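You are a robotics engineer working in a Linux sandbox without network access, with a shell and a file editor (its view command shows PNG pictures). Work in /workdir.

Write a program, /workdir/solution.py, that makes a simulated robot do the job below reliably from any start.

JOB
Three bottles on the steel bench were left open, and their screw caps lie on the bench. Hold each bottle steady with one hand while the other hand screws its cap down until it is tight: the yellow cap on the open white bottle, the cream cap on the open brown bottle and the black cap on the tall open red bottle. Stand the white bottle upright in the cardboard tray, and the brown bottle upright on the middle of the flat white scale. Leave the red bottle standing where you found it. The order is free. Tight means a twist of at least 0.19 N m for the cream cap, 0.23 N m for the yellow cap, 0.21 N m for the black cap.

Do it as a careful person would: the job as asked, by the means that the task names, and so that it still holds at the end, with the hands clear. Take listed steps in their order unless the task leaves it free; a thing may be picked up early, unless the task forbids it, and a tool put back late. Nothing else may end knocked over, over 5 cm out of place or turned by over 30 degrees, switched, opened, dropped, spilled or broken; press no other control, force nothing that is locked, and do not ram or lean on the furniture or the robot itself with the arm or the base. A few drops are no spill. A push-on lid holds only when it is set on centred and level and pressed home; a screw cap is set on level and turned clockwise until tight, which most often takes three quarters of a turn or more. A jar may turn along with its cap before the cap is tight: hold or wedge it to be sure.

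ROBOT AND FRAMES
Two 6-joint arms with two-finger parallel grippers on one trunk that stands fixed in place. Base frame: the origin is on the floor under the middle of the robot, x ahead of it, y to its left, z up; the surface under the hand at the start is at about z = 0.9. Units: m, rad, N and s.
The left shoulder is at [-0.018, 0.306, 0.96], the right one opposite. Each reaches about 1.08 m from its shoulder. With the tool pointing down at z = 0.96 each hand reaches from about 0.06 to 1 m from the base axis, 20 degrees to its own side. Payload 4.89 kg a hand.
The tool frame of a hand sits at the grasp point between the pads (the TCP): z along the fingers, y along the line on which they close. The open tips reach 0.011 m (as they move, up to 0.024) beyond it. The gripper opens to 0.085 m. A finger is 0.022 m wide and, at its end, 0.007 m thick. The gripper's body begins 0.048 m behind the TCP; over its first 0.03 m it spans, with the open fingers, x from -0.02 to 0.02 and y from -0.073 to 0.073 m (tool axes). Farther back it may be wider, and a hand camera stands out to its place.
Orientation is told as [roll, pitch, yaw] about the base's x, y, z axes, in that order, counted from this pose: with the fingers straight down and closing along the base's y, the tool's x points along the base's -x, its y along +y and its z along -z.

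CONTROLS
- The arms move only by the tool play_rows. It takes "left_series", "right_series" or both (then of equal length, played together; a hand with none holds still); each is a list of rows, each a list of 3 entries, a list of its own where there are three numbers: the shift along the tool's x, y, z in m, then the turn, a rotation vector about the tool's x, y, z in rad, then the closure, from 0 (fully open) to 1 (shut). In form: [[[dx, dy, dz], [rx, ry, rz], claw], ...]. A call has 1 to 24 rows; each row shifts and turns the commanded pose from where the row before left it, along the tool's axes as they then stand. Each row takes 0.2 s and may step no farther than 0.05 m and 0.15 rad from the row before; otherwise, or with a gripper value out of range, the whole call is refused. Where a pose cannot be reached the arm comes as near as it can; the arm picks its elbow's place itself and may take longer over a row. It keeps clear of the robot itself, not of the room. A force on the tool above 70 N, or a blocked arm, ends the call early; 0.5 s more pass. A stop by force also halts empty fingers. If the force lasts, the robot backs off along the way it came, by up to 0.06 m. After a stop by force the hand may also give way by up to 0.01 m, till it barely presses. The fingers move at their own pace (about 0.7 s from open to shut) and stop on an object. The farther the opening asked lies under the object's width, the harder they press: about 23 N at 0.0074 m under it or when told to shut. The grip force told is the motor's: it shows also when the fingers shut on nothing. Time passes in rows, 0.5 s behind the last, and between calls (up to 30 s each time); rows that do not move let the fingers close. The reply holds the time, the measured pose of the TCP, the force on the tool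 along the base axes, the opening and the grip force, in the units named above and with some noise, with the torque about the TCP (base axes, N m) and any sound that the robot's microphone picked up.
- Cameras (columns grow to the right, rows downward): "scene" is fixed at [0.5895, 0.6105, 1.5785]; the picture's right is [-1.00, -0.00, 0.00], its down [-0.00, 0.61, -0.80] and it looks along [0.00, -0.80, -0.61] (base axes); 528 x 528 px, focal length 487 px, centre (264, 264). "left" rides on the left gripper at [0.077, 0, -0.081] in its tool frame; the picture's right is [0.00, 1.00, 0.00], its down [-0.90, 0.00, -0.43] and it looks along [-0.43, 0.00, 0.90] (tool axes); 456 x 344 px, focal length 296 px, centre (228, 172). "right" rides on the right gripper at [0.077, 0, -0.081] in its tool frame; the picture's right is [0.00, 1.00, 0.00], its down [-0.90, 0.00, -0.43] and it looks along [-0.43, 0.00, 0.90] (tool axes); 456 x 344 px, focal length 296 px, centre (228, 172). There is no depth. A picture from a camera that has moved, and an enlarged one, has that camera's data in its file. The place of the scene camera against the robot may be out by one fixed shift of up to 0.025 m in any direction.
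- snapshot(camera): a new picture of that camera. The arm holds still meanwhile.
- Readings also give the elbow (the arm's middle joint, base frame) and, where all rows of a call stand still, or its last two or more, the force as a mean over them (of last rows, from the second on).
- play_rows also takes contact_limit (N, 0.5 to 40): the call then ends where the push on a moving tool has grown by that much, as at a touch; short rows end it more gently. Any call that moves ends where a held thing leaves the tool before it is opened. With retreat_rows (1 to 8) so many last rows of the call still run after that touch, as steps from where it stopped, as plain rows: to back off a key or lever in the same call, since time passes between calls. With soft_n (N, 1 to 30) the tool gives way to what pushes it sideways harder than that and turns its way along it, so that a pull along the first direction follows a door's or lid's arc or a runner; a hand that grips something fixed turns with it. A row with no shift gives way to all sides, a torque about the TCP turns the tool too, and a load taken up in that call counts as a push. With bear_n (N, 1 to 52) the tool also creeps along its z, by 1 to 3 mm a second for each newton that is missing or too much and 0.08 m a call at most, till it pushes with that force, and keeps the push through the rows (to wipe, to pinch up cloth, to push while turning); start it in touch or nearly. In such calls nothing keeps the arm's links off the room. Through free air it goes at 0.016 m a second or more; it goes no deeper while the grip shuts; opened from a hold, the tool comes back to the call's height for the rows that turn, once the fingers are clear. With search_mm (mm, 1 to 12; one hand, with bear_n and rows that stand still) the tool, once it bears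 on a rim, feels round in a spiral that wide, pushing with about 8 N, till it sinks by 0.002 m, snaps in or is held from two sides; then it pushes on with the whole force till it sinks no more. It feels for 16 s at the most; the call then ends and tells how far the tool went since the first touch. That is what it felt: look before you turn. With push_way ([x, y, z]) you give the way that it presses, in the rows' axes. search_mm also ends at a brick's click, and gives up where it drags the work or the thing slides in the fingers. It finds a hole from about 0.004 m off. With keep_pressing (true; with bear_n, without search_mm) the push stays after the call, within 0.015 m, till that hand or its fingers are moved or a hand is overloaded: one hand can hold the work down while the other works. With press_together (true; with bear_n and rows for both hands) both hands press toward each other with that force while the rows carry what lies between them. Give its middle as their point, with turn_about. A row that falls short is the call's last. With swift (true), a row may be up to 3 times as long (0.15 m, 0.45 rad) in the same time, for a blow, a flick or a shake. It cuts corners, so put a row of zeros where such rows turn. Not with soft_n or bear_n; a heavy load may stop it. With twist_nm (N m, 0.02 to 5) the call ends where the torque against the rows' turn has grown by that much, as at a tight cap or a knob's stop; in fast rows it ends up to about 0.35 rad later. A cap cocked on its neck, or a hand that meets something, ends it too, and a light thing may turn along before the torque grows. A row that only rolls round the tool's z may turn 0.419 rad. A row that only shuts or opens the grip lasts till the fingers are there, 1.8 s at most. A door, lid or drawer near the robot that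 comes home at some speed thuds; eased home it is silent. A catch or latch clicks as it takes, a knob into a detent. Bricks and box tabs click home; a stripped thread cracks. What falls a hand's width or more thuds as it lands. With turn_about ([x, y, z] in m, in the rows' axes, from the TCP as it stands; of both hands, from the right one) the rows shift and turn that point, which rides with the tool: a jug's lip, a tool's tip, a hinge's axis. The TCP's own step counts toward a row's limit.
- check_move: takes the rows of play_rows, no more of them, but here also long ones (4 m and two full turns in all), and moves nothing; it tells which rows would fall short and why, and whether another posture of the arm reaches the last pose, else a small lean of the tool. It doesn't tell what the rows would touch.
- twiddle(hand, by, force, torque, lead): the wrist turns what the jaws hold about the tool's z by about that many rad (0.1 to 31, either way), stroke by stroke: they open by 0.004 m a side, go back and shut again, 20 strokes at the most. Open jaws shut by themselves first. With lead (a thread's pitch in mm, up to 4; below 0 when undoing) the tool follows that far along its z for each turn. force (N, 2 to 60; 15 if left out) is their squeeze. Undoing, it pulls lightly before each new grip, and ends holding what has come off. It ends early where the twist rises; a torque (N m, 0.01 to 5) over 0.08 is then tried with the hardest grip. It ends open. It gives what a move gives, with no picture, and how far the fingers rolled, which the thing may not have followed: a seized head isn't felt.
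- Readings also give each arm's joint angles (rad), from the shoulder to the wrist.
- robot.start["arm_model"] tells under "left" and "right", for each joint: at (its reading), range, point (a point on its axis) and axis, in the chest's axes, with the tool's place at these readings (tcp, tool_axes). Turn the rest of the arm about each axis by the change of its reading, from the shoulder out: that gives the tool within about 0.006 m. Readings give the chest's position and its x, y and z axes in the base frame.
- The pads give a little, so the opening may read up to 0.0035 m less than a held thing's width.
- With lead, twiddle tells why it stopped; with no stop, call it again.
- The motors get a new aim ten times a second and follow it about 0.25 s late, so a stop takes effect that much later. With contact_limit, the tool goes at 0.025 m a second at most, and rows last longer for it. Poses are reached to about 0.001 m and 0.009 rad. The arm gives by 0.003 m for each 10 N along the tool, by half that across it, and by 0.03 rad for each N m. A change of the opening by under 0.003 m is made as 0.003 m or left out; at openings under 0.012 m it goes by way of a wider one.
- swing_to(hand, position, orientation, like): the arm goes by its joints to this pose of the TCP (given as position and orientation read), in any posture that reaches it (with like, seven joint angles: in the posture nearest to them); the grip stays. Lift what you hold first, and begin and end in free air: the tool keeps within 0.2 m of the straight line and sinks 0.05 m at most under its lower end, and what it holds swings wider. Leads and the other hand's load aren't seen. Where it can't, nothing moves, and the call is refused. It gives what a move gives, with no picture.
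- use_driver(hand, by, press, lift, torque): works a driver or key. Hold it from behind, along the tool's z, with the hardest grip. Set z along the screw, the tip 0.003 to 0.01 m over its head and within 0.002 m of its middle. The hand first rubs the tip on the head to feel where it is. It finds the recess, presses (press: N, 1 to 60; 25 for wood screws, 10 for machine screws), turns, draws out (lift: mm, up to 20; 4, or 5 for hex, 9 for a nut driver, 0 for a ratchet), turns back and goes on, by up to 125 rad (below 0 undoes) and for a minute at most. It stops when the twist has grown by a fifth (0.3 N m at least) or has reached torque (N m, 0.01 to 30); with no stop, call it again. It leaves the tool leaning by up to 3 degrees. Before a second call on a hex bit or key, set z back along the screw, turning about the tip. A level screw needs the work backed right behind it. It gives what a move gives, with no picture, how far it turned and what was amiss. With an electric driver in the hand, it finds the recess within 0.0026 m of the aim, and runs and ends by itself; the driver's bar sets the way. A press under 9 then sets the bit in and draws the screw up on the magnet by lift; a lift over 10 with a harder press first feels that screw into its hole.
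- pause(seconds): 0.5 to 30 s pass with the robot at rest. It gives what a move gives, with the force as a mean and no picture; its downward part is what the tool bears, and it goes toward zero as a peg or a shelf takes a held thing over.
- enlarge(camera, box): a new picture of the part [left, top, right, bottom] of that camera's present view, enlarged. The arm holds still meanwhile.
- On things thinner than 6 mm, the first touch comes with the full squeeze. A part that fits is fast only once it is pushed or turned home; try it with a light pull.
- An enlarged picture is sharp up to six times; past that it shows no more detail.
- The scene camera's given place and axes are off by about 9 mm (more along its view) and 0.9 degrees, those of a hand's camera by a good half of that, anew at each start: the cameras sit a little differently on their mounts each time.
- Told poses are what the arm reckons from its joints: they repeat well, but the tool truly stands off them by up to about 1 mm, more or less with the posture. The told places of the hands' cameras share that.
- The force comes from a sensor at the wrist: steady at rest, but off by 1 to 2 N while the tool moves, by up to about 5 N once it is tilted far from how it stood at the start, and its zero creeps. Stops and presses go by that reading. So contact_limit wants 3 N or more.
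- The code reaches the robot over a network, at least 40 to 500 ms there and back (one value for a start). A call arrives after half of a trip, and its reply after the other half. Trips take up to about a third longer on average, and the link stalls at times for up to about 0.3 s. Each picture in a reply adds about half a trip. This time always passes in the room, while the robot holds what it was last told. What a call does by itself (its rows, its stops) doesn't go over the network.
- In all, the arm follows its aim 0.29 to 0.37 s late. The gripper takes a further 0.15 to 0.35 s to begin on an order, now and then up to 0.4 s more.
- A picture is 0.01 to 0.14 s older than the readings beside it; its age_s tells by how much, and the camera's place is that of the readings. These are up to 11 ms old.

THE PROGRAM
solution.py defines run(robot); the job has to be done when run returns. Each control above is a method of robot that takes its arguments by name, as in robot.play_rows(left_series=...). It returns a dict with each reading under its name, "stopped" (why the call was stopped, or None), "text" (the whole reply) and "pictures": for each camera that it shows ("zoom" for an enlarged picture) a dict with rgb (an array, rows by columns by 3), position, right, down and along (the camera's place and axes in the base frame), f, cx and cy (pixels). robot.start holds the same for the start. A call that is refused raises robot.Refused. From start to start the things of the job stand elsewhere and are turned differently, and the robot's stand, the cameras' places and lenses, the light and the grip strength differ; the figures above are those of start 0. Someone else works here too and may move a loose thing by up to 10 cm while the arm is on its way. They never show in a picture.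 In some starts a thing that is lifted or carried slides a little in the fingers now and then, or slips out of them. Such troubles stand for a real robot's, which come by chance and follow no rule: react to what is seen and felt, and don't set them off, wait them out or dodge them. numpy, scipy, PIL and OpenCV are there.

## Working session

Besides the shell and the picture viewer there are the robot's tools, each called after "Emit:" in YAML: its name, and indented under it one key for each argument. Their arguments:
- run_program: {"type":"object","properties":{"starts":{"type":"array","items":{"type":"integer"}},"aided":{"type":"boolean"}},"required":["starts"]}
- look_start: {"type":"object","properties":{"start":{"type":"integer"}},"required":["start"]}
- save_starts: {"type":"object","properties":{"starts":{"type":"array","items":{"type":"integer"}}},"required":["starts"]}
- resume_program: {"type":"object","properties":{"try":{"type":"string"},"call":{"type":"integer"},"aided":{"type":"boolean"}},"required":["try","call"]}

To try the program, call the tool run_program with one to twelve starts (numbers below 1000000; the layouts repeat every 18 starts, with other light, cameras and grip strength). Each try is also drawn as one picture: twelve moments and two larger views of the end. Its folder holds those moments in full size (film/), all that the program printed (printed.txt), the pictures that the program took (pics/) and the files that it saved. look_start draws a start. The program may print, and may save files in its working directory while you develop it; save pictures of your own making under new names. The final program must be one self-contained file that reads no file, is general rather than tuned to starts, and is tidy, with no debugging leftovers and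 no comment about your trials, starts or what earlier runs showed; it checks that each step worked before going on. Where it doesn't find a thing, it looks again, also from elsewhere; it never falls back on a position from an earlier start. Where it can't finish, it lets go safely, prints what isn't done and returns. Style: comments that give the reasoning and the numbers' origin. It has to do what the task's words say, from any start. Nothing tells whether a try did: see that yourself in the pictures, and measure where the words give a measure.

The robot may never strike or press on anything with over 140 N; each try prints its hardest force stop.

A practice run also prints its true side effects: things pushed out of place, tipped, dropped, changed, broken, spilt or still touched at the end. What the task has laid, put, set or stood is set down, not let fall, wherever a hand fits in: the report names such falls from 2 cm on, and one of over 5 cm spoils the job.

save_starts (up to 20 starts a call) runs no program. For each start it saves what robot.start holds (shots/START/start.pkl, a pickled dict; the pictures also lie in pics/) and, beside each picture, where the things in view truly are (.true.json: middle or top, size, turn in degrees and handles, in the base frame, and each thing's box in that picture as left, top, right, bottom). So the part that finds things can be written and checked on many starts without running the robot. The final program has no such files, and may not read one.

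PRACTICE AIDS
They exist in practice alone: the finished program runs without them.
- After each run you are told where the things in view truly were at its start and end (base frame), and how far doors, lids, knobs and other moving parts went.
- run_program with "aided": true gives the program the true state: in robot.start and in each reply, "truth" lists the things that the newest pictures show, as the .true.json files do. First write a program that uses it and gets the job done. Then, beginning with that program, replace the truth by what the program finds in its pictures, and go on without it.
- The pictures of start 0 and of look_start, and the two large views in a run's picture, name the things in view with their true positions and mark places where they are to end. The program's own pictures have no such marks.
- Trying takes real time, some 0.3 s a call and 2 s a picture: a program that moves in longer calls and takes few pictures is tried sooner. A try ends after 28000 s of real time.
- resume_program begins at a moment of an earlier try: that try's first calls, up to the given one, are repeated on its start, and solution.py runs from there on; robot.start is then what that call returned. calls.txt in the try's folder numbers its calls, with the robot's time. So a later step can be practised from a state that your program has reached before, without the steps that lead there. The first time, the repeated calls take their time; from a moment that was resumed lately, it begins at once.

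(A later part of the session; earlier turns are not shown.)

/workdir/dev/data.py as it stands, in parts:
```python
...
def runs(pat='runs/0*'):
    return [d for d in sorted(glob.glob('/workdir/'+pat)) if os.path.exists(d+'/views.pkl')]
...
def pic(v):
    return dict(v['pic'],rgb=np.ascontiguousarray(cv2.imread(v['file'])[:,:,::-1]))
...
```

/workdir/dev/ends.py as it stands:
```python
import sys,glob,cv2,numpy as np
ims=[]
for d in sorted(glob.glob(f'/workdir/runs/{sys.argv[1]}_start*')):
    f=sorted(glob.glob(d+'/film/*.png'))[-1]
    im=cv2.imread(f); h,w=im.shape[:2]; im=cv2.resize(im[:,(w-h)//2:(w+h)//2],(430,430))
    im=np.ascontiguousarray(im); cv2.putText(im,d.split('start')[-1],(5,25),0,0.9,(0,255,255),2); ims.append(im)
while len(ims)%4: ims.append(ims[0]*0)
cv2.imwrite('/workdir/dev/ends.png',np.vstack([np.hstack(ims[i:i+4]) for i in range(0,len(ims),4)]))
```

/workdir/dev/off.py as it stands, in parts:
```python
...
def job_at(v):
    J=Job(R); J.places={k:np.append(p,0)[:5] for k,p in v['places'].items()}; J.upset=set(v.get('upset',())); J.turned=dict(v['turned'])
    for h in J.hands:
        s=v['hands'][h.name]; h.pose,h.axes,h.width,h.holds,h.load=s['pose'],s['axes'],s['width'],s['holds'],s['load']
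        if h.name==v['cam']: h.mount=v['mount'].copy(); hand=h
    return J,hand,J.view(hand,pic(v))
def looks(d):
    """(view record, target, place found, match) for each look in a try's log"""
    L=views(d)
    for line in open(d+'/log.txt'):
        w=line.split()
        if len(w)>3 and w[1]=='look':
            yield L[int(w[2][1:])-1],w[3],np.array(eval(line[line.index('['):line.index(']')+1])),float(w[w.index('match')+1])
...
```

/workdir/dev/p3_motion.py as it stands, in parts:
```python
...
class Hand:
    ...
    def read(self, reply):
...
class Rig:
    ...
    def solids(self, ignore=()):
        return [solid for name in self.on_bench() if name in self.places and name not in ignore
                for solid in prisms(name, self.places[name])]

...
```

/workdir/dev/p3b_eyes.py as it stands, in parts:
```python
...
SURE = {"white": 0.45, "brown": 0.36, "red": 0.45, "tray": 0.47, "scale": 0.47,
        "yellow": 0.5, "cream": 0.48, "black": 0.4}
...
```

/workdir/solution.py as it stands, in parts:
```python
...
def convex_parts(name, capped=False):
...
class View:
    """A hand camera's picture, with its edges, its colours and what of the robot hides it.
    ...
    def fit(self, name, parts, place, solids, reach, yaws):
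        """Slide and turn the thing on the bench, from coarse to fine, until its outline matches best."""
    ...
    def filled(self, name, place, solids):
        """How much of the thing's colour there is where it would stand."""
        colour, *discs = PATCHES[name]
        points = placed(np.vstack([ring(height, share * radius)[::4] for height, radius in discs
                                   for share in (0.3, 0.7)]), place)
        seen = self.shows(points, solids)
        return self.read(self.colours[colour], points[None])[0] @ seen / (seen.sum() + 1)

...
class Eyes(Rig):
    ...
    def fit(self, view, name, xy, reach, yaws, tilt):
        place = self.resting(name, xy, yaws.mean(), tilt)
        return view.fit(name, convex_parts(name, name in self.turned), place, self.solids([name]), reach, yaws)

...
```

```bash
cd /workdir; python3 dev/ends.py 028; grep . runs/028_start*/printed.txt
```

```text
runs/028_start185/printed.txt:Looking again, since the white bottle is not where it was.
runs/028_start187/printed.txt:Looking again, since the cream cap has left the fingers.
runs/028_start187/printed.txt:Looking again, since the cream cap cannot be made out.
runs/028_start187/printed.txt:Looking again, since the cream cap cannot be made out.
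runs/028_start187/printed.txt:Looking again, since the cream cap cannot be made out.
runs/028_start187/printed.txt:Looking again, since the cream cap cannot be made out.
runs/028_start187/printed.txt:Looking again, since the cream cap cannot be made out.
runs/028_start187/printed.txt:Not done: the brown bottle is not capped tight, since the cream cap cannot be made out.
```

View /workdir/dev/ends.png

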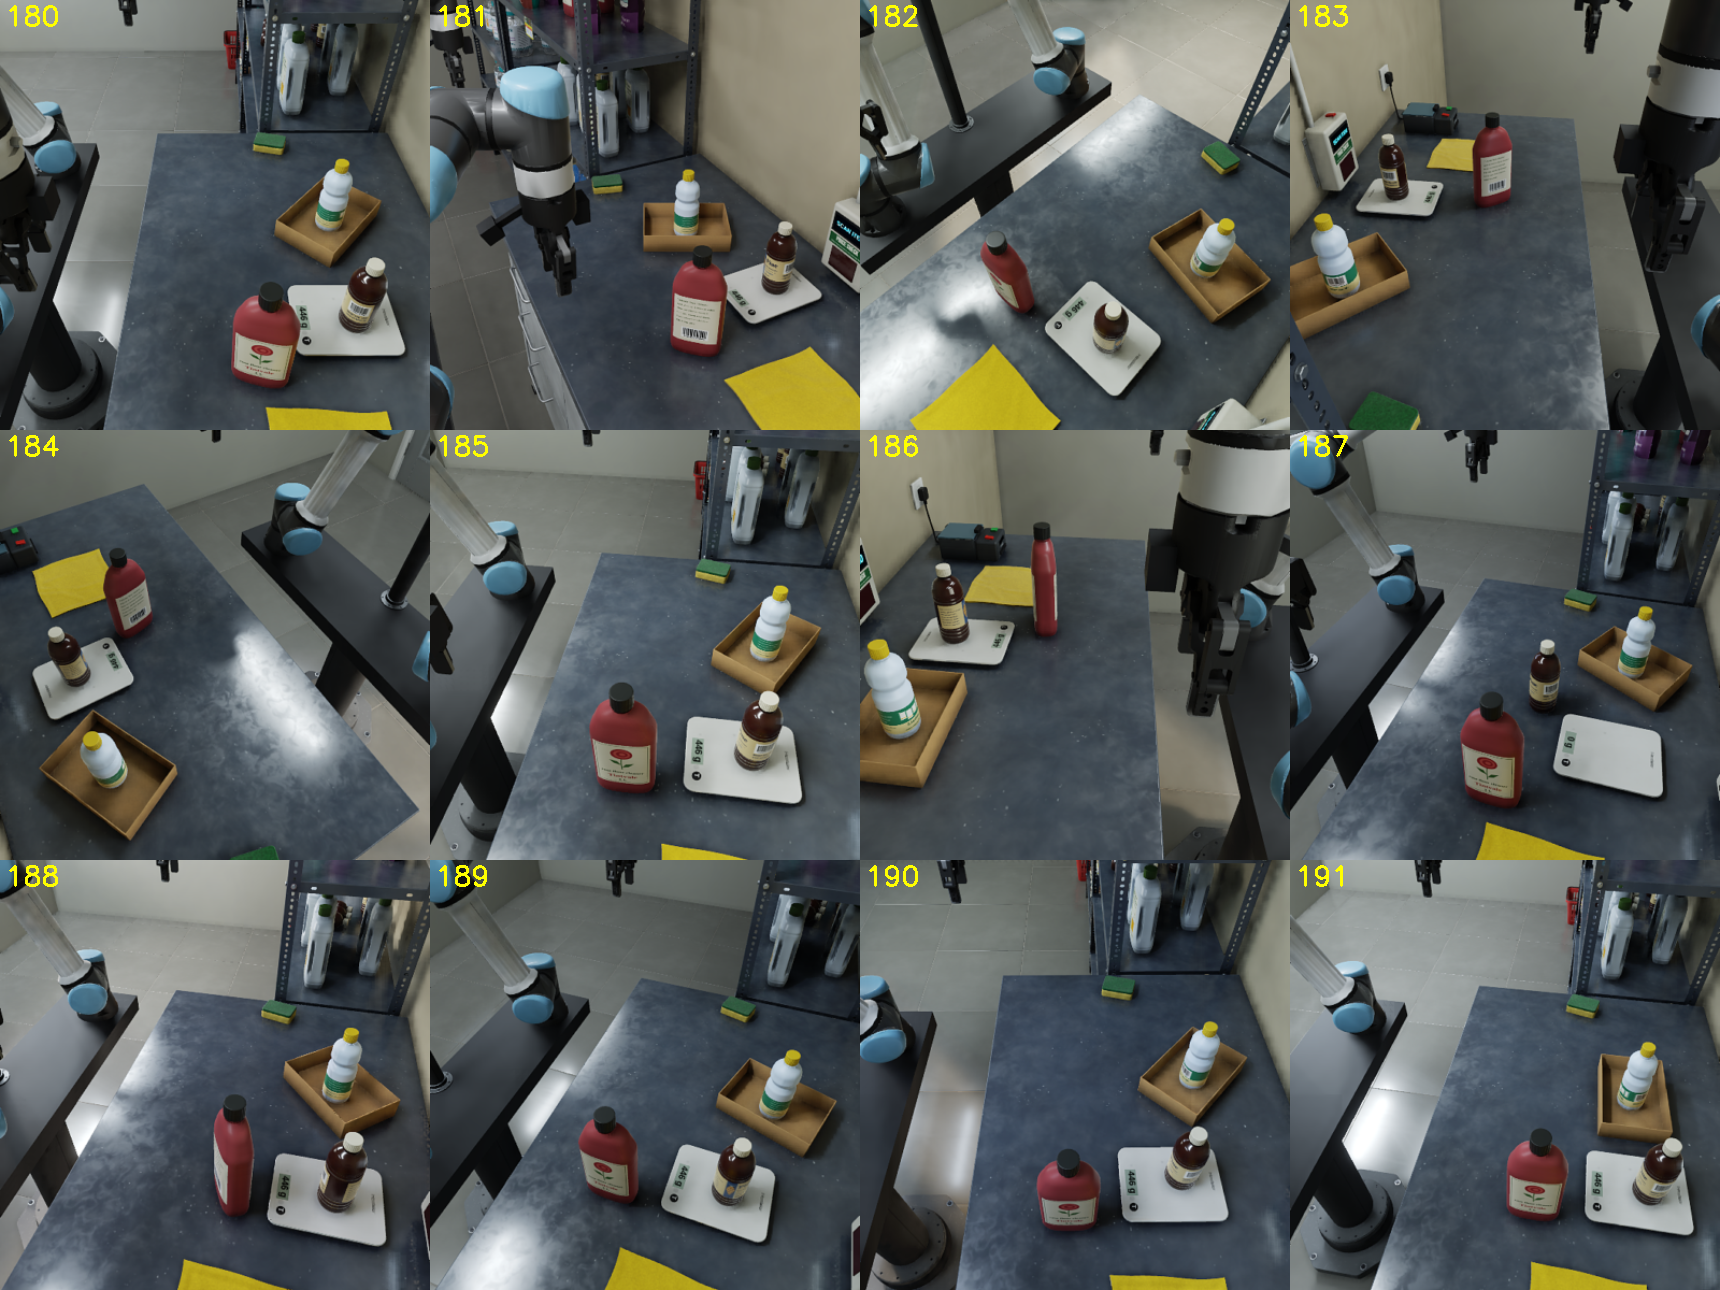

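```bash
cd /workdir; sed -n 85,125p runs/028_start187/calls.txt | tr '\n' ';'; echo; ls runs/028_start187/pics | grep png | tr '\n' ' '; echo; ls runs/028_start187/film; sed -n 1,75p runs/028_start185/calls.txt | tr '\n' ';'; echo; ls runs/028_start185/pics | grep png | tr '\n' ' '; cat runs/028_start187/pics/$(ls runs/028_start187/pics | grep json | sed -n 10p)
```

```text
85 179.2 s play_rows;86 180.3 s check_move;87 184.7 s play_rows;88 185.0 s snapshot;89 188.3 s check_move;90 194.8 s play_rows;91 195.0 s snapshot;92 197.4 s play_rows;93 198.6 s check_move;94 203.3 s play_rows;95 203.6 s snapshot;96 205.3 s play_rows;97 207.6 s play_rows;98 209.7 s play_rows;99 211.2 s play_rows;100 212.3 s play_rows;101 213.4 s check_move;102 216.6 s play_rows;103 216.8 s snapshot;104 218.8 s check_move;105 222.9 s play_rows;106 223.2 s snapshot;107 225.8 s play_rows;108 228.1 s play_rows;109 233.3 s play_rows;110 233.6 s snapshot;111 236.2 s play_rows;112 238.9 s play_rows;113 240.6 s play_rows;114 241.8 s play_rows;115 243.3 s play_rows;116 245.2 s play_rows;117 246.9 s play_rows;118 248.6 s play_rows;119 249.9 s check_move;120 255.4 s play_rows;121 257.3 s play_rows;122 258.6 s check_move;123 262.9 s play_rows;124 264.0 s play_rows;125 265.0 s check_move;
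000_left.png 000_right.png 000_scene.png 003_left.png 007_right.png 014_left.png 018_left.png 023_left.png 027_left.png 040_left.png 044_left.png 050_left.png 083_left.png 090_left.png 097_left.png 105_left.png 111_right.png 115_right.png 120_right.png 129_right.png 133_right.png 137_right.png 157_left.png 160_right.png 164_left.png 167_right.png 171_left.png 176_right.png 180_left.png 183_right.png 187_left.png 190_right.png 197_right.png 208_right.png 211_right.png 215_right.png 241_right.png 245_left.png 248_right.png 251_left.png 254_right.png 258_left.png 263_right.png 266_left.png 276_left.png 279_right.png 283_left.png 286_right.png 289_left.png 294_right.png 298_left.png 301_right.png 304_left.png 307_right.png 311_right.png 314_left.png 317_right.png 320_left.png 323_right.png 326_left.png 332_right.png 335_left.png 344_left.png 348_right.png 351_left.png 354_right.png 357_left.png 363_right.png 366_left.png 369_right.png 372_left.png 376_right.png 379_right.png 382_left.png 385_right.png 388_left.png 391_right.png 394_left.png 400_right.png 403_left.png 412_left.png 415_right.png 418_left.png 422_right.png 425_left.png 430_right.png 433_left.png 436_right.png 440_left.png 443_right.png 446_right.png 449_left.png 452_right.png 455_left.png 458_right.png 461_left.png 467_right.png 470_left.png 479_left.png 482_right.png 485_left.png 488_right.png 492_left.png 497_right.png 500_left.png 503_right.png 506_left.png 509_right.png 513_right.png 516_left.png 519_right.png 522_left.png 525_right.png 528_left.png 533_right.png 536_left.png 546_left.png 549_right.png 552_left.png 555_right.png 558_left.png 563_right.png 566_left.png 569_right.png 573_left.png 576_right.png 579_right.png 
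00_0s.png
01_51s.png
02_89s.png
03_133s.png
04_188s.png
05_264s.png
06_397s.png
07_554s.png
08_776s.png
09_915s.png
10_1076s.png
11_1224s.png
1 0.7 s check_move;2 3.1 s play_rows;3 3.3 s snapshot;4 4.2 s check_move;5 6.0 s play_rows;6 6.2 s snapshot;7 19.1 s check_move;8 21.4 s play_rows;9 22.4 s check_move;10 25.1 s play_rows;11 25.3 s snapshot;12 26.9 s check_move;13 32.3 s play_rows;14 32.4 s snapshot;15 34.9 s play_rows;16 36.1 s check_move;17 41.1 s play_rows;18 41.2 s snapshot;19 42.7 s play_rows;20 45.2 s play_rows;21 47.3 s play_rows;22 48.7 s play_rows;23 49.7 s play_rows;24 50.6 s check_move;25 53.8 s play_rows;26 53.9 s snapshot;27 55.5 s check_move;28 59.0 s play_rows;29 59.1 s snapshot;30 62.0 s play_rows;31 64.0 s play_rows;32 68.9 s play_rows;33 69.0 s snapshot;34 70.4 s play_rows;35 71.8 s play_rows;36 73.4 s play_rows;37 74.5 s check_move;38 80.1 s play_rows;39 81.2 s check_move;40 84.8 s play_rows;41 85.8 s play_rows;42 86.5 s check_move;43 89.1 s play_rows;44 89.2 s snapshot;45 90.2 s check_move;46 92.8 s play_rows;47 92.9 s snapshot;48 112.2 s check_move;49 114.6 s play_rows;50 115.8 s check_move;51 120.6 s play_rows;52 122.5 s play_rows;53 123.9 s play_rows;54 125.4 s play_rows;55 126.8 s play_rows;56 127.8 s check_move;57 130.0 s play_rows;58 130.2 s snapshot;59 134.6 s play_rows;60 137.0 s play_rows;61 139.3 s play_rows;62 140.3 s play_rows;63 142.4 s check_move;64 143.4 s play_rows;65 145.3 s play_rows;66 146.7 s play_rows;67 148.1 s play_rows;68 149.4 s play_rows;69 150.4 s check_move;70 152.4 s play_rows;71 152.5 s snapshot;72 176.1 s play_rows;73 178.5 s play_rows;74 180.8 s play_rows;75 182.2 s play_rows;
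000_left.png 000_right.png 000_scene.png 003_left.png 007_right.png 014_right.png 018_right.png 023_right.png 033_right.png 037_right.png 042_right.png 056_left.png 060_right.png 074_right.png 090_right.png 100_right.png 103_right.png 108_right.png 135_right.png 142_right.png 148_right.png 155_right.png 159_right.png 173_right.png 182_right.png 186_right.png 190_right.png 219_right.png 224_left.png 228_left.png 232_left.png 243_left.png 246_left.png 251_left.png 277_left.png 284_left.png 289_left.png 297_left.png 300_right.png 303_right.png 306_left.png 309_right.png 312_right.png {"position": [0.6212, 0.0899, 1.2547], "right": [0.3211, 0.9471, -0.0012], "down": [0.856, -0.2897, 0.428], "along": [0.405, -0.1385, -0.9037], "f": 296.5, "cx": 228.0, "cy": 172.0, "age_s": 0.022}
```

```bash
cd /workdir; python3 - <<'E'
import cv2,numpy as np
def tile(d,names,out):
    ims=[]
    for n in names:
        im=cv2.imread(f'runs/{d}/pics/{n}.png'); cv2.putText(im,n,(5,20),0,0.6,(0,255,255),2); ims.append(im)
    while len(ims)%3: ims.append(ims[0]*0)
    cv2.imwrite(out,np.vstack([np.hstack(ims[i:i+3]) for i in range(0,len(ims),3)]))
tile('028_start187',['129_right','133_right','137_right','157_left','160_right','164_left','167_right','171_left','176_right'],'dev/t.png')
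tile('028_start185',['023_right','033_right','037_right','042_right','056_left','060_right'],'dev/t2.png')
E
```

```text
(no output)
```

View /workdir/dev/t.png

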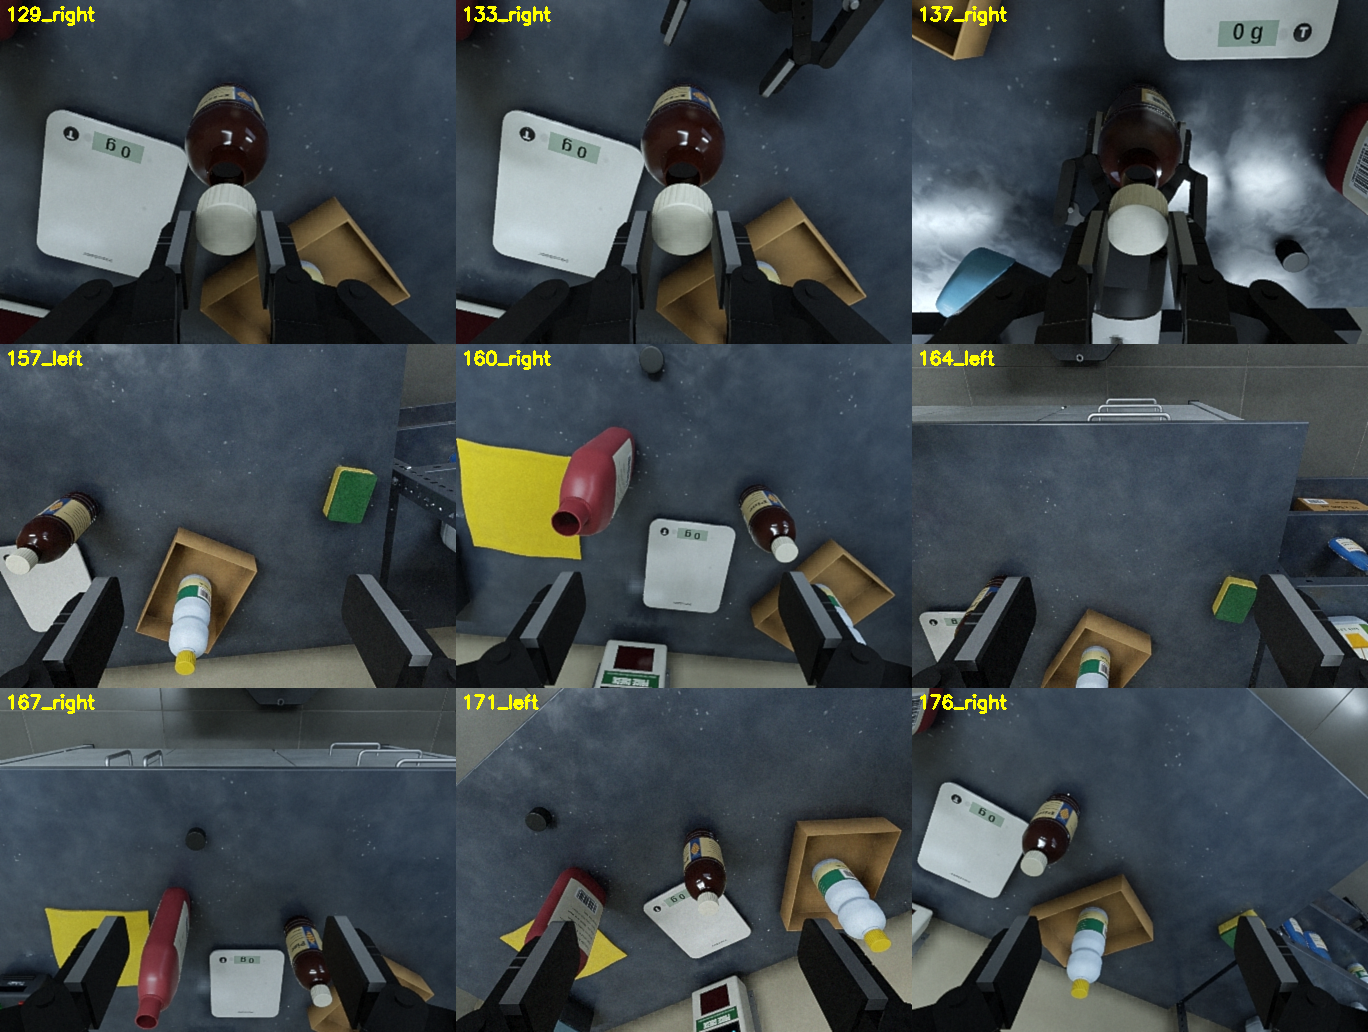

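View /workdir/dev/t2.png

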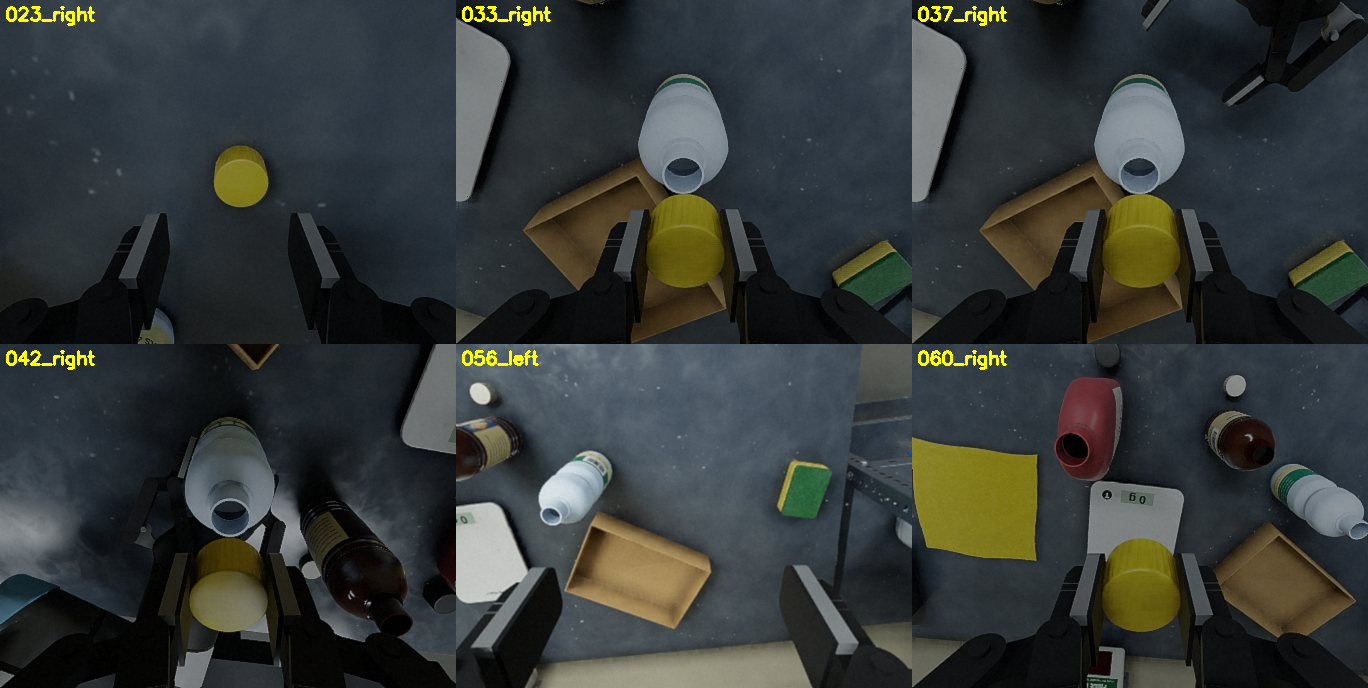

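```bash
cd /workdir; cat > dev/t185.py <<'E'
import sys,json,cv2,numpy as np
sys.path.insert(0,'/workdir')
import solution as S
def load(d,n):
    j=json.load(open(f'/workdir/runs/{d}/pics/{n}.json')); j['rgb']=cv2.imread(f'/workdir/runs/{d}/pics/{n}.png')[:,:,::-1].copy()
    return S.View(j,np.zeros(6),np.zeros((0,4))),j
if __name__=='__main__':
  for n in ('037_right','042_right'):
    v,j=load('028_start185',n)
    place=np.array([0.643,0.059,0,0,0.])
    rgb=j['rgb'].astype(float); light=np.log(rgb+8).mean(2)
    print(n,'filled',v.filled('white',place,[]),'light on bottle',light[120:150,205:255].mean().round(2),'median',np.median(light).round(2))
    s=v.fit('white',S.convex_parts('white'),place,[],0.012,np.zeros(1)); print(s.place,s.match)
E
python3 dev/t185.py; cat dev/regress.py | head -60; cat dev/off.py | head -50
```

```text
037_right filled 0.7689094543457031 light on bottle 5.05 median 3.99
[0.64138889 0.05890705 0.         0.         0.        ] 0.6431059937377076
042_right filled 0.16335279647618123 light on bottle 4.52 median 3.75
[0. 0. 0. 0. 0.] 0.0
import sys,time; sys.path.insert(0,'/workdir/dev')
exec(open('/workdir/dev/off.py').read())
rng=np.random.default_rng(0)
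bad=0;n=0;t0=time.time()
for d in runs('runs/'+sys.argv[1]):
    for v,name,found,match in looks(d):
        J,hand,V=job_at(v)
        if name not in J.places: continue
        try:
            s=J.notice(V,[name]); p=J.places[name]; e=apart(p,found)*1e3
            n+=1
            if e>2.5: bad+=1; print(v['run'],v['n'],v['tag'],name,'diff',round(e,1),'shift',round(s*1e3,1),'old match',match)
        except Setback as s:
            print(v['run'],v['n'],v['tag'],name,'SETBACK',s,'old match',match)
print(n,bad,time.time()-t0)
"""offline stand-in for Eyes on the views that a try saved"""
import sys; sys.path.insert(0,'/workdir/dev')
from data import *
exec(''.join(open(f'/workdir/dev/{f}.py').read() for f in('p1_geom','p2_vision','p3_motion','p3b_eyes','p4_job')))
class R:
    class Refused(Exception): pass
    start=pickle.load(open('/workdir/shots/0/start.pkl','rb'))
def job_at(v):
    J=Job(R); J.places={k:np.append(p,0)[:5] for k,p in v['places'].items()}; J.upset=set(v.get('upset',())); J.turned=dict(v['turned'])
    for h in J.hands:
        s=v['hands'][h.name]; h.pose,h.axes,h.width,h.holds,h.load=s['pose'],s['axes'],s['width'],s['holds'],s['load']
        if h.name==v['cam']: h.mount=v['mount'].copy(); hand=h
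    return J,hand,J.view(hand,pic(v))
def looks(d):
    """(view record, target, place found, match) for each look in a try's log"""
    L=views(d)
    for line in open(d+'/log.txt'):
        w=line.split()
        if len(w)>3 and w[1]=='look':
            yield L[int(w[2][1:])-1],w[3],np.array(eval(line[line.index('['):line.index(']')+1])),float(w[w.index('match')+1])
def draw(im,V,points,col):
    for u in V.project(points): cv2.circle(im,tuple(np.round(u).astype(int)),0,col,-1)
```

```bash
cd /workdir; cat > dev/margins.py <<'E'
import sys; sys.path.insert(0,'/workdir/dev')
exec(open('/workdir/dev/off.py').read())
from multiprocessing import Pool
def one(d):
    out=[]
    for v,name,found,match in looks(d):
        J,hand,V=job_at(v)
        if name not in J.places: continue
        rgb=pic(v)['rgb'].astype(float); med=np.median(np.log(rgb+8).mean(2))
        out.append((name,v['tag'],float(V.filled(name,np.append(found,0)[:5],J.solids([name]))),match/SURE[name],med,d[-12:],v['n']))
    return out
ds=[d for r in ('021','024','025','026','027') for d in runs('runs/'+r)]
R_=[x for o in Pool(4).map(one,ds) for x in o]
print('median light pct',np.percentile([r[4] for r in R_],[0,1,10,50,90,100]).round(2))
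for n in SURE:
    rs=[r for r in R_ if r[0]==n]
    print(n,len(rs),'filled',np.percentile([r[2] for r in rs],[0,1,5,50]).round(2),[(round(r[2],2),r[1],r[5],r[6]) for r in sorted(rs,key=lambda r:r[2])[:2]],'match/SURE',np.percentile([r[3] for r in rs],[0,1,5,50]).round(2))
E
nproc; timeout 560 python3 dev/margins.py
```

```text
2Traceback (most recent call last):
  File "/workdir/dev/margins.py", line 14, in <module>
    print('median light pct',np.percentile([r[4] for r in R_],[0,1,10,50,90,100]).round(2))
                             ~~~~~~~~~~~~~^^^^^^^^^^^^^^^^^^^^^^^^^^^^^^^^^^^^^^^
    return _quantile_unchecked(
        a, q, axis, out, overwrite_input, method, keepdims, weights)
    return _ureduce(a,
                    func=_quantile_ureduce_func,
    ...<5 lines>...
                    overwrite_input=overwrite_input,
                    method=method)
    r = func(a, **kwargs)
    result = _quantile(arr,
                       quantiles=q,
    ...<2 lines>...
                       out=out,
                       weights=wgt)
    slices_having_nans = np.isnan(arr[-1, ...])
                                  ~~~^^^^^^^^^
IndexError: index -1 is out of bounds for axis 0 with size 0
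```

```bash
cd /workdir && ls dev && wc -l dev/p*.py solution.py && md5sum solution.py && cat dev/mk.sh
```

```text
aided1.py
base.py
bestof.py
chaos.py
data.py
displace.py
ends.png
ends.py
evalfind.py
evallook.py
evalneck.py
evalpin.py
fake.py
feas.py
grips.py
layouts.py
m_left0.png
m_left1.png
m_right0.png
m_right1.png
m_scene0.png
m_scene1.png
m_scene2.png
margins.py
mk.sh
montage.py
off.py
old
overlay.py
p1_geom.py
p2_vision.py
p3_motion.py
p3b_eyes.py
p3b_eyes_aided.py
p4_job.py
p9_dev.py
padcal.pkl
padcal.py
padfit.py
padsum.py
plans.py
plotfind.py
prof.py
rect.py
refcal.pkl
refcal.py
regress.py
rep.sh
s019.py
s107.py
shapefit.py
showfind.py
state.py
t.png
t185.py
t2.png
t3.png
t_lying.py
t_scale.py
t_way.py
tile.py
tiltfit.py
twocal.pkl
twocal.py
vis.py
x1.py
x2.py
x3.py
x4.py
x5.py
xx.py
   256 dev/p1_geom.py
   304 dev/p2_vision.py
   230 dev/p3_motion.py
   192 dev/p3b_eyes.py
    94 dev/p3b_eyes_aided.py
   661 dev/p4_job.py
    99 dev/p9_dev.py
    15 dev/padcal.py
    23 dev/padfit.py
    10 dev/padsum.py
    13 dev/plans.py
     9 dev/plotfind.py
     8 dev/prof.py
  1643 solution.py
  3557 total
faa5df783f2d799edc5996e94c2a1d09  solution.py
#!/bin/bash
cd /workdir; cat dev/p1_geom.py dev/p2_vision.py dev/p3_motion.py dev/p3b_eyes.py dev/p4_job.py > solution.py
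[ "$1" = final ] || cat dev/p9_dev.py $1 >> solution.py
python3 -c "import ast;ast.parse(open('solution.py').read())"
```

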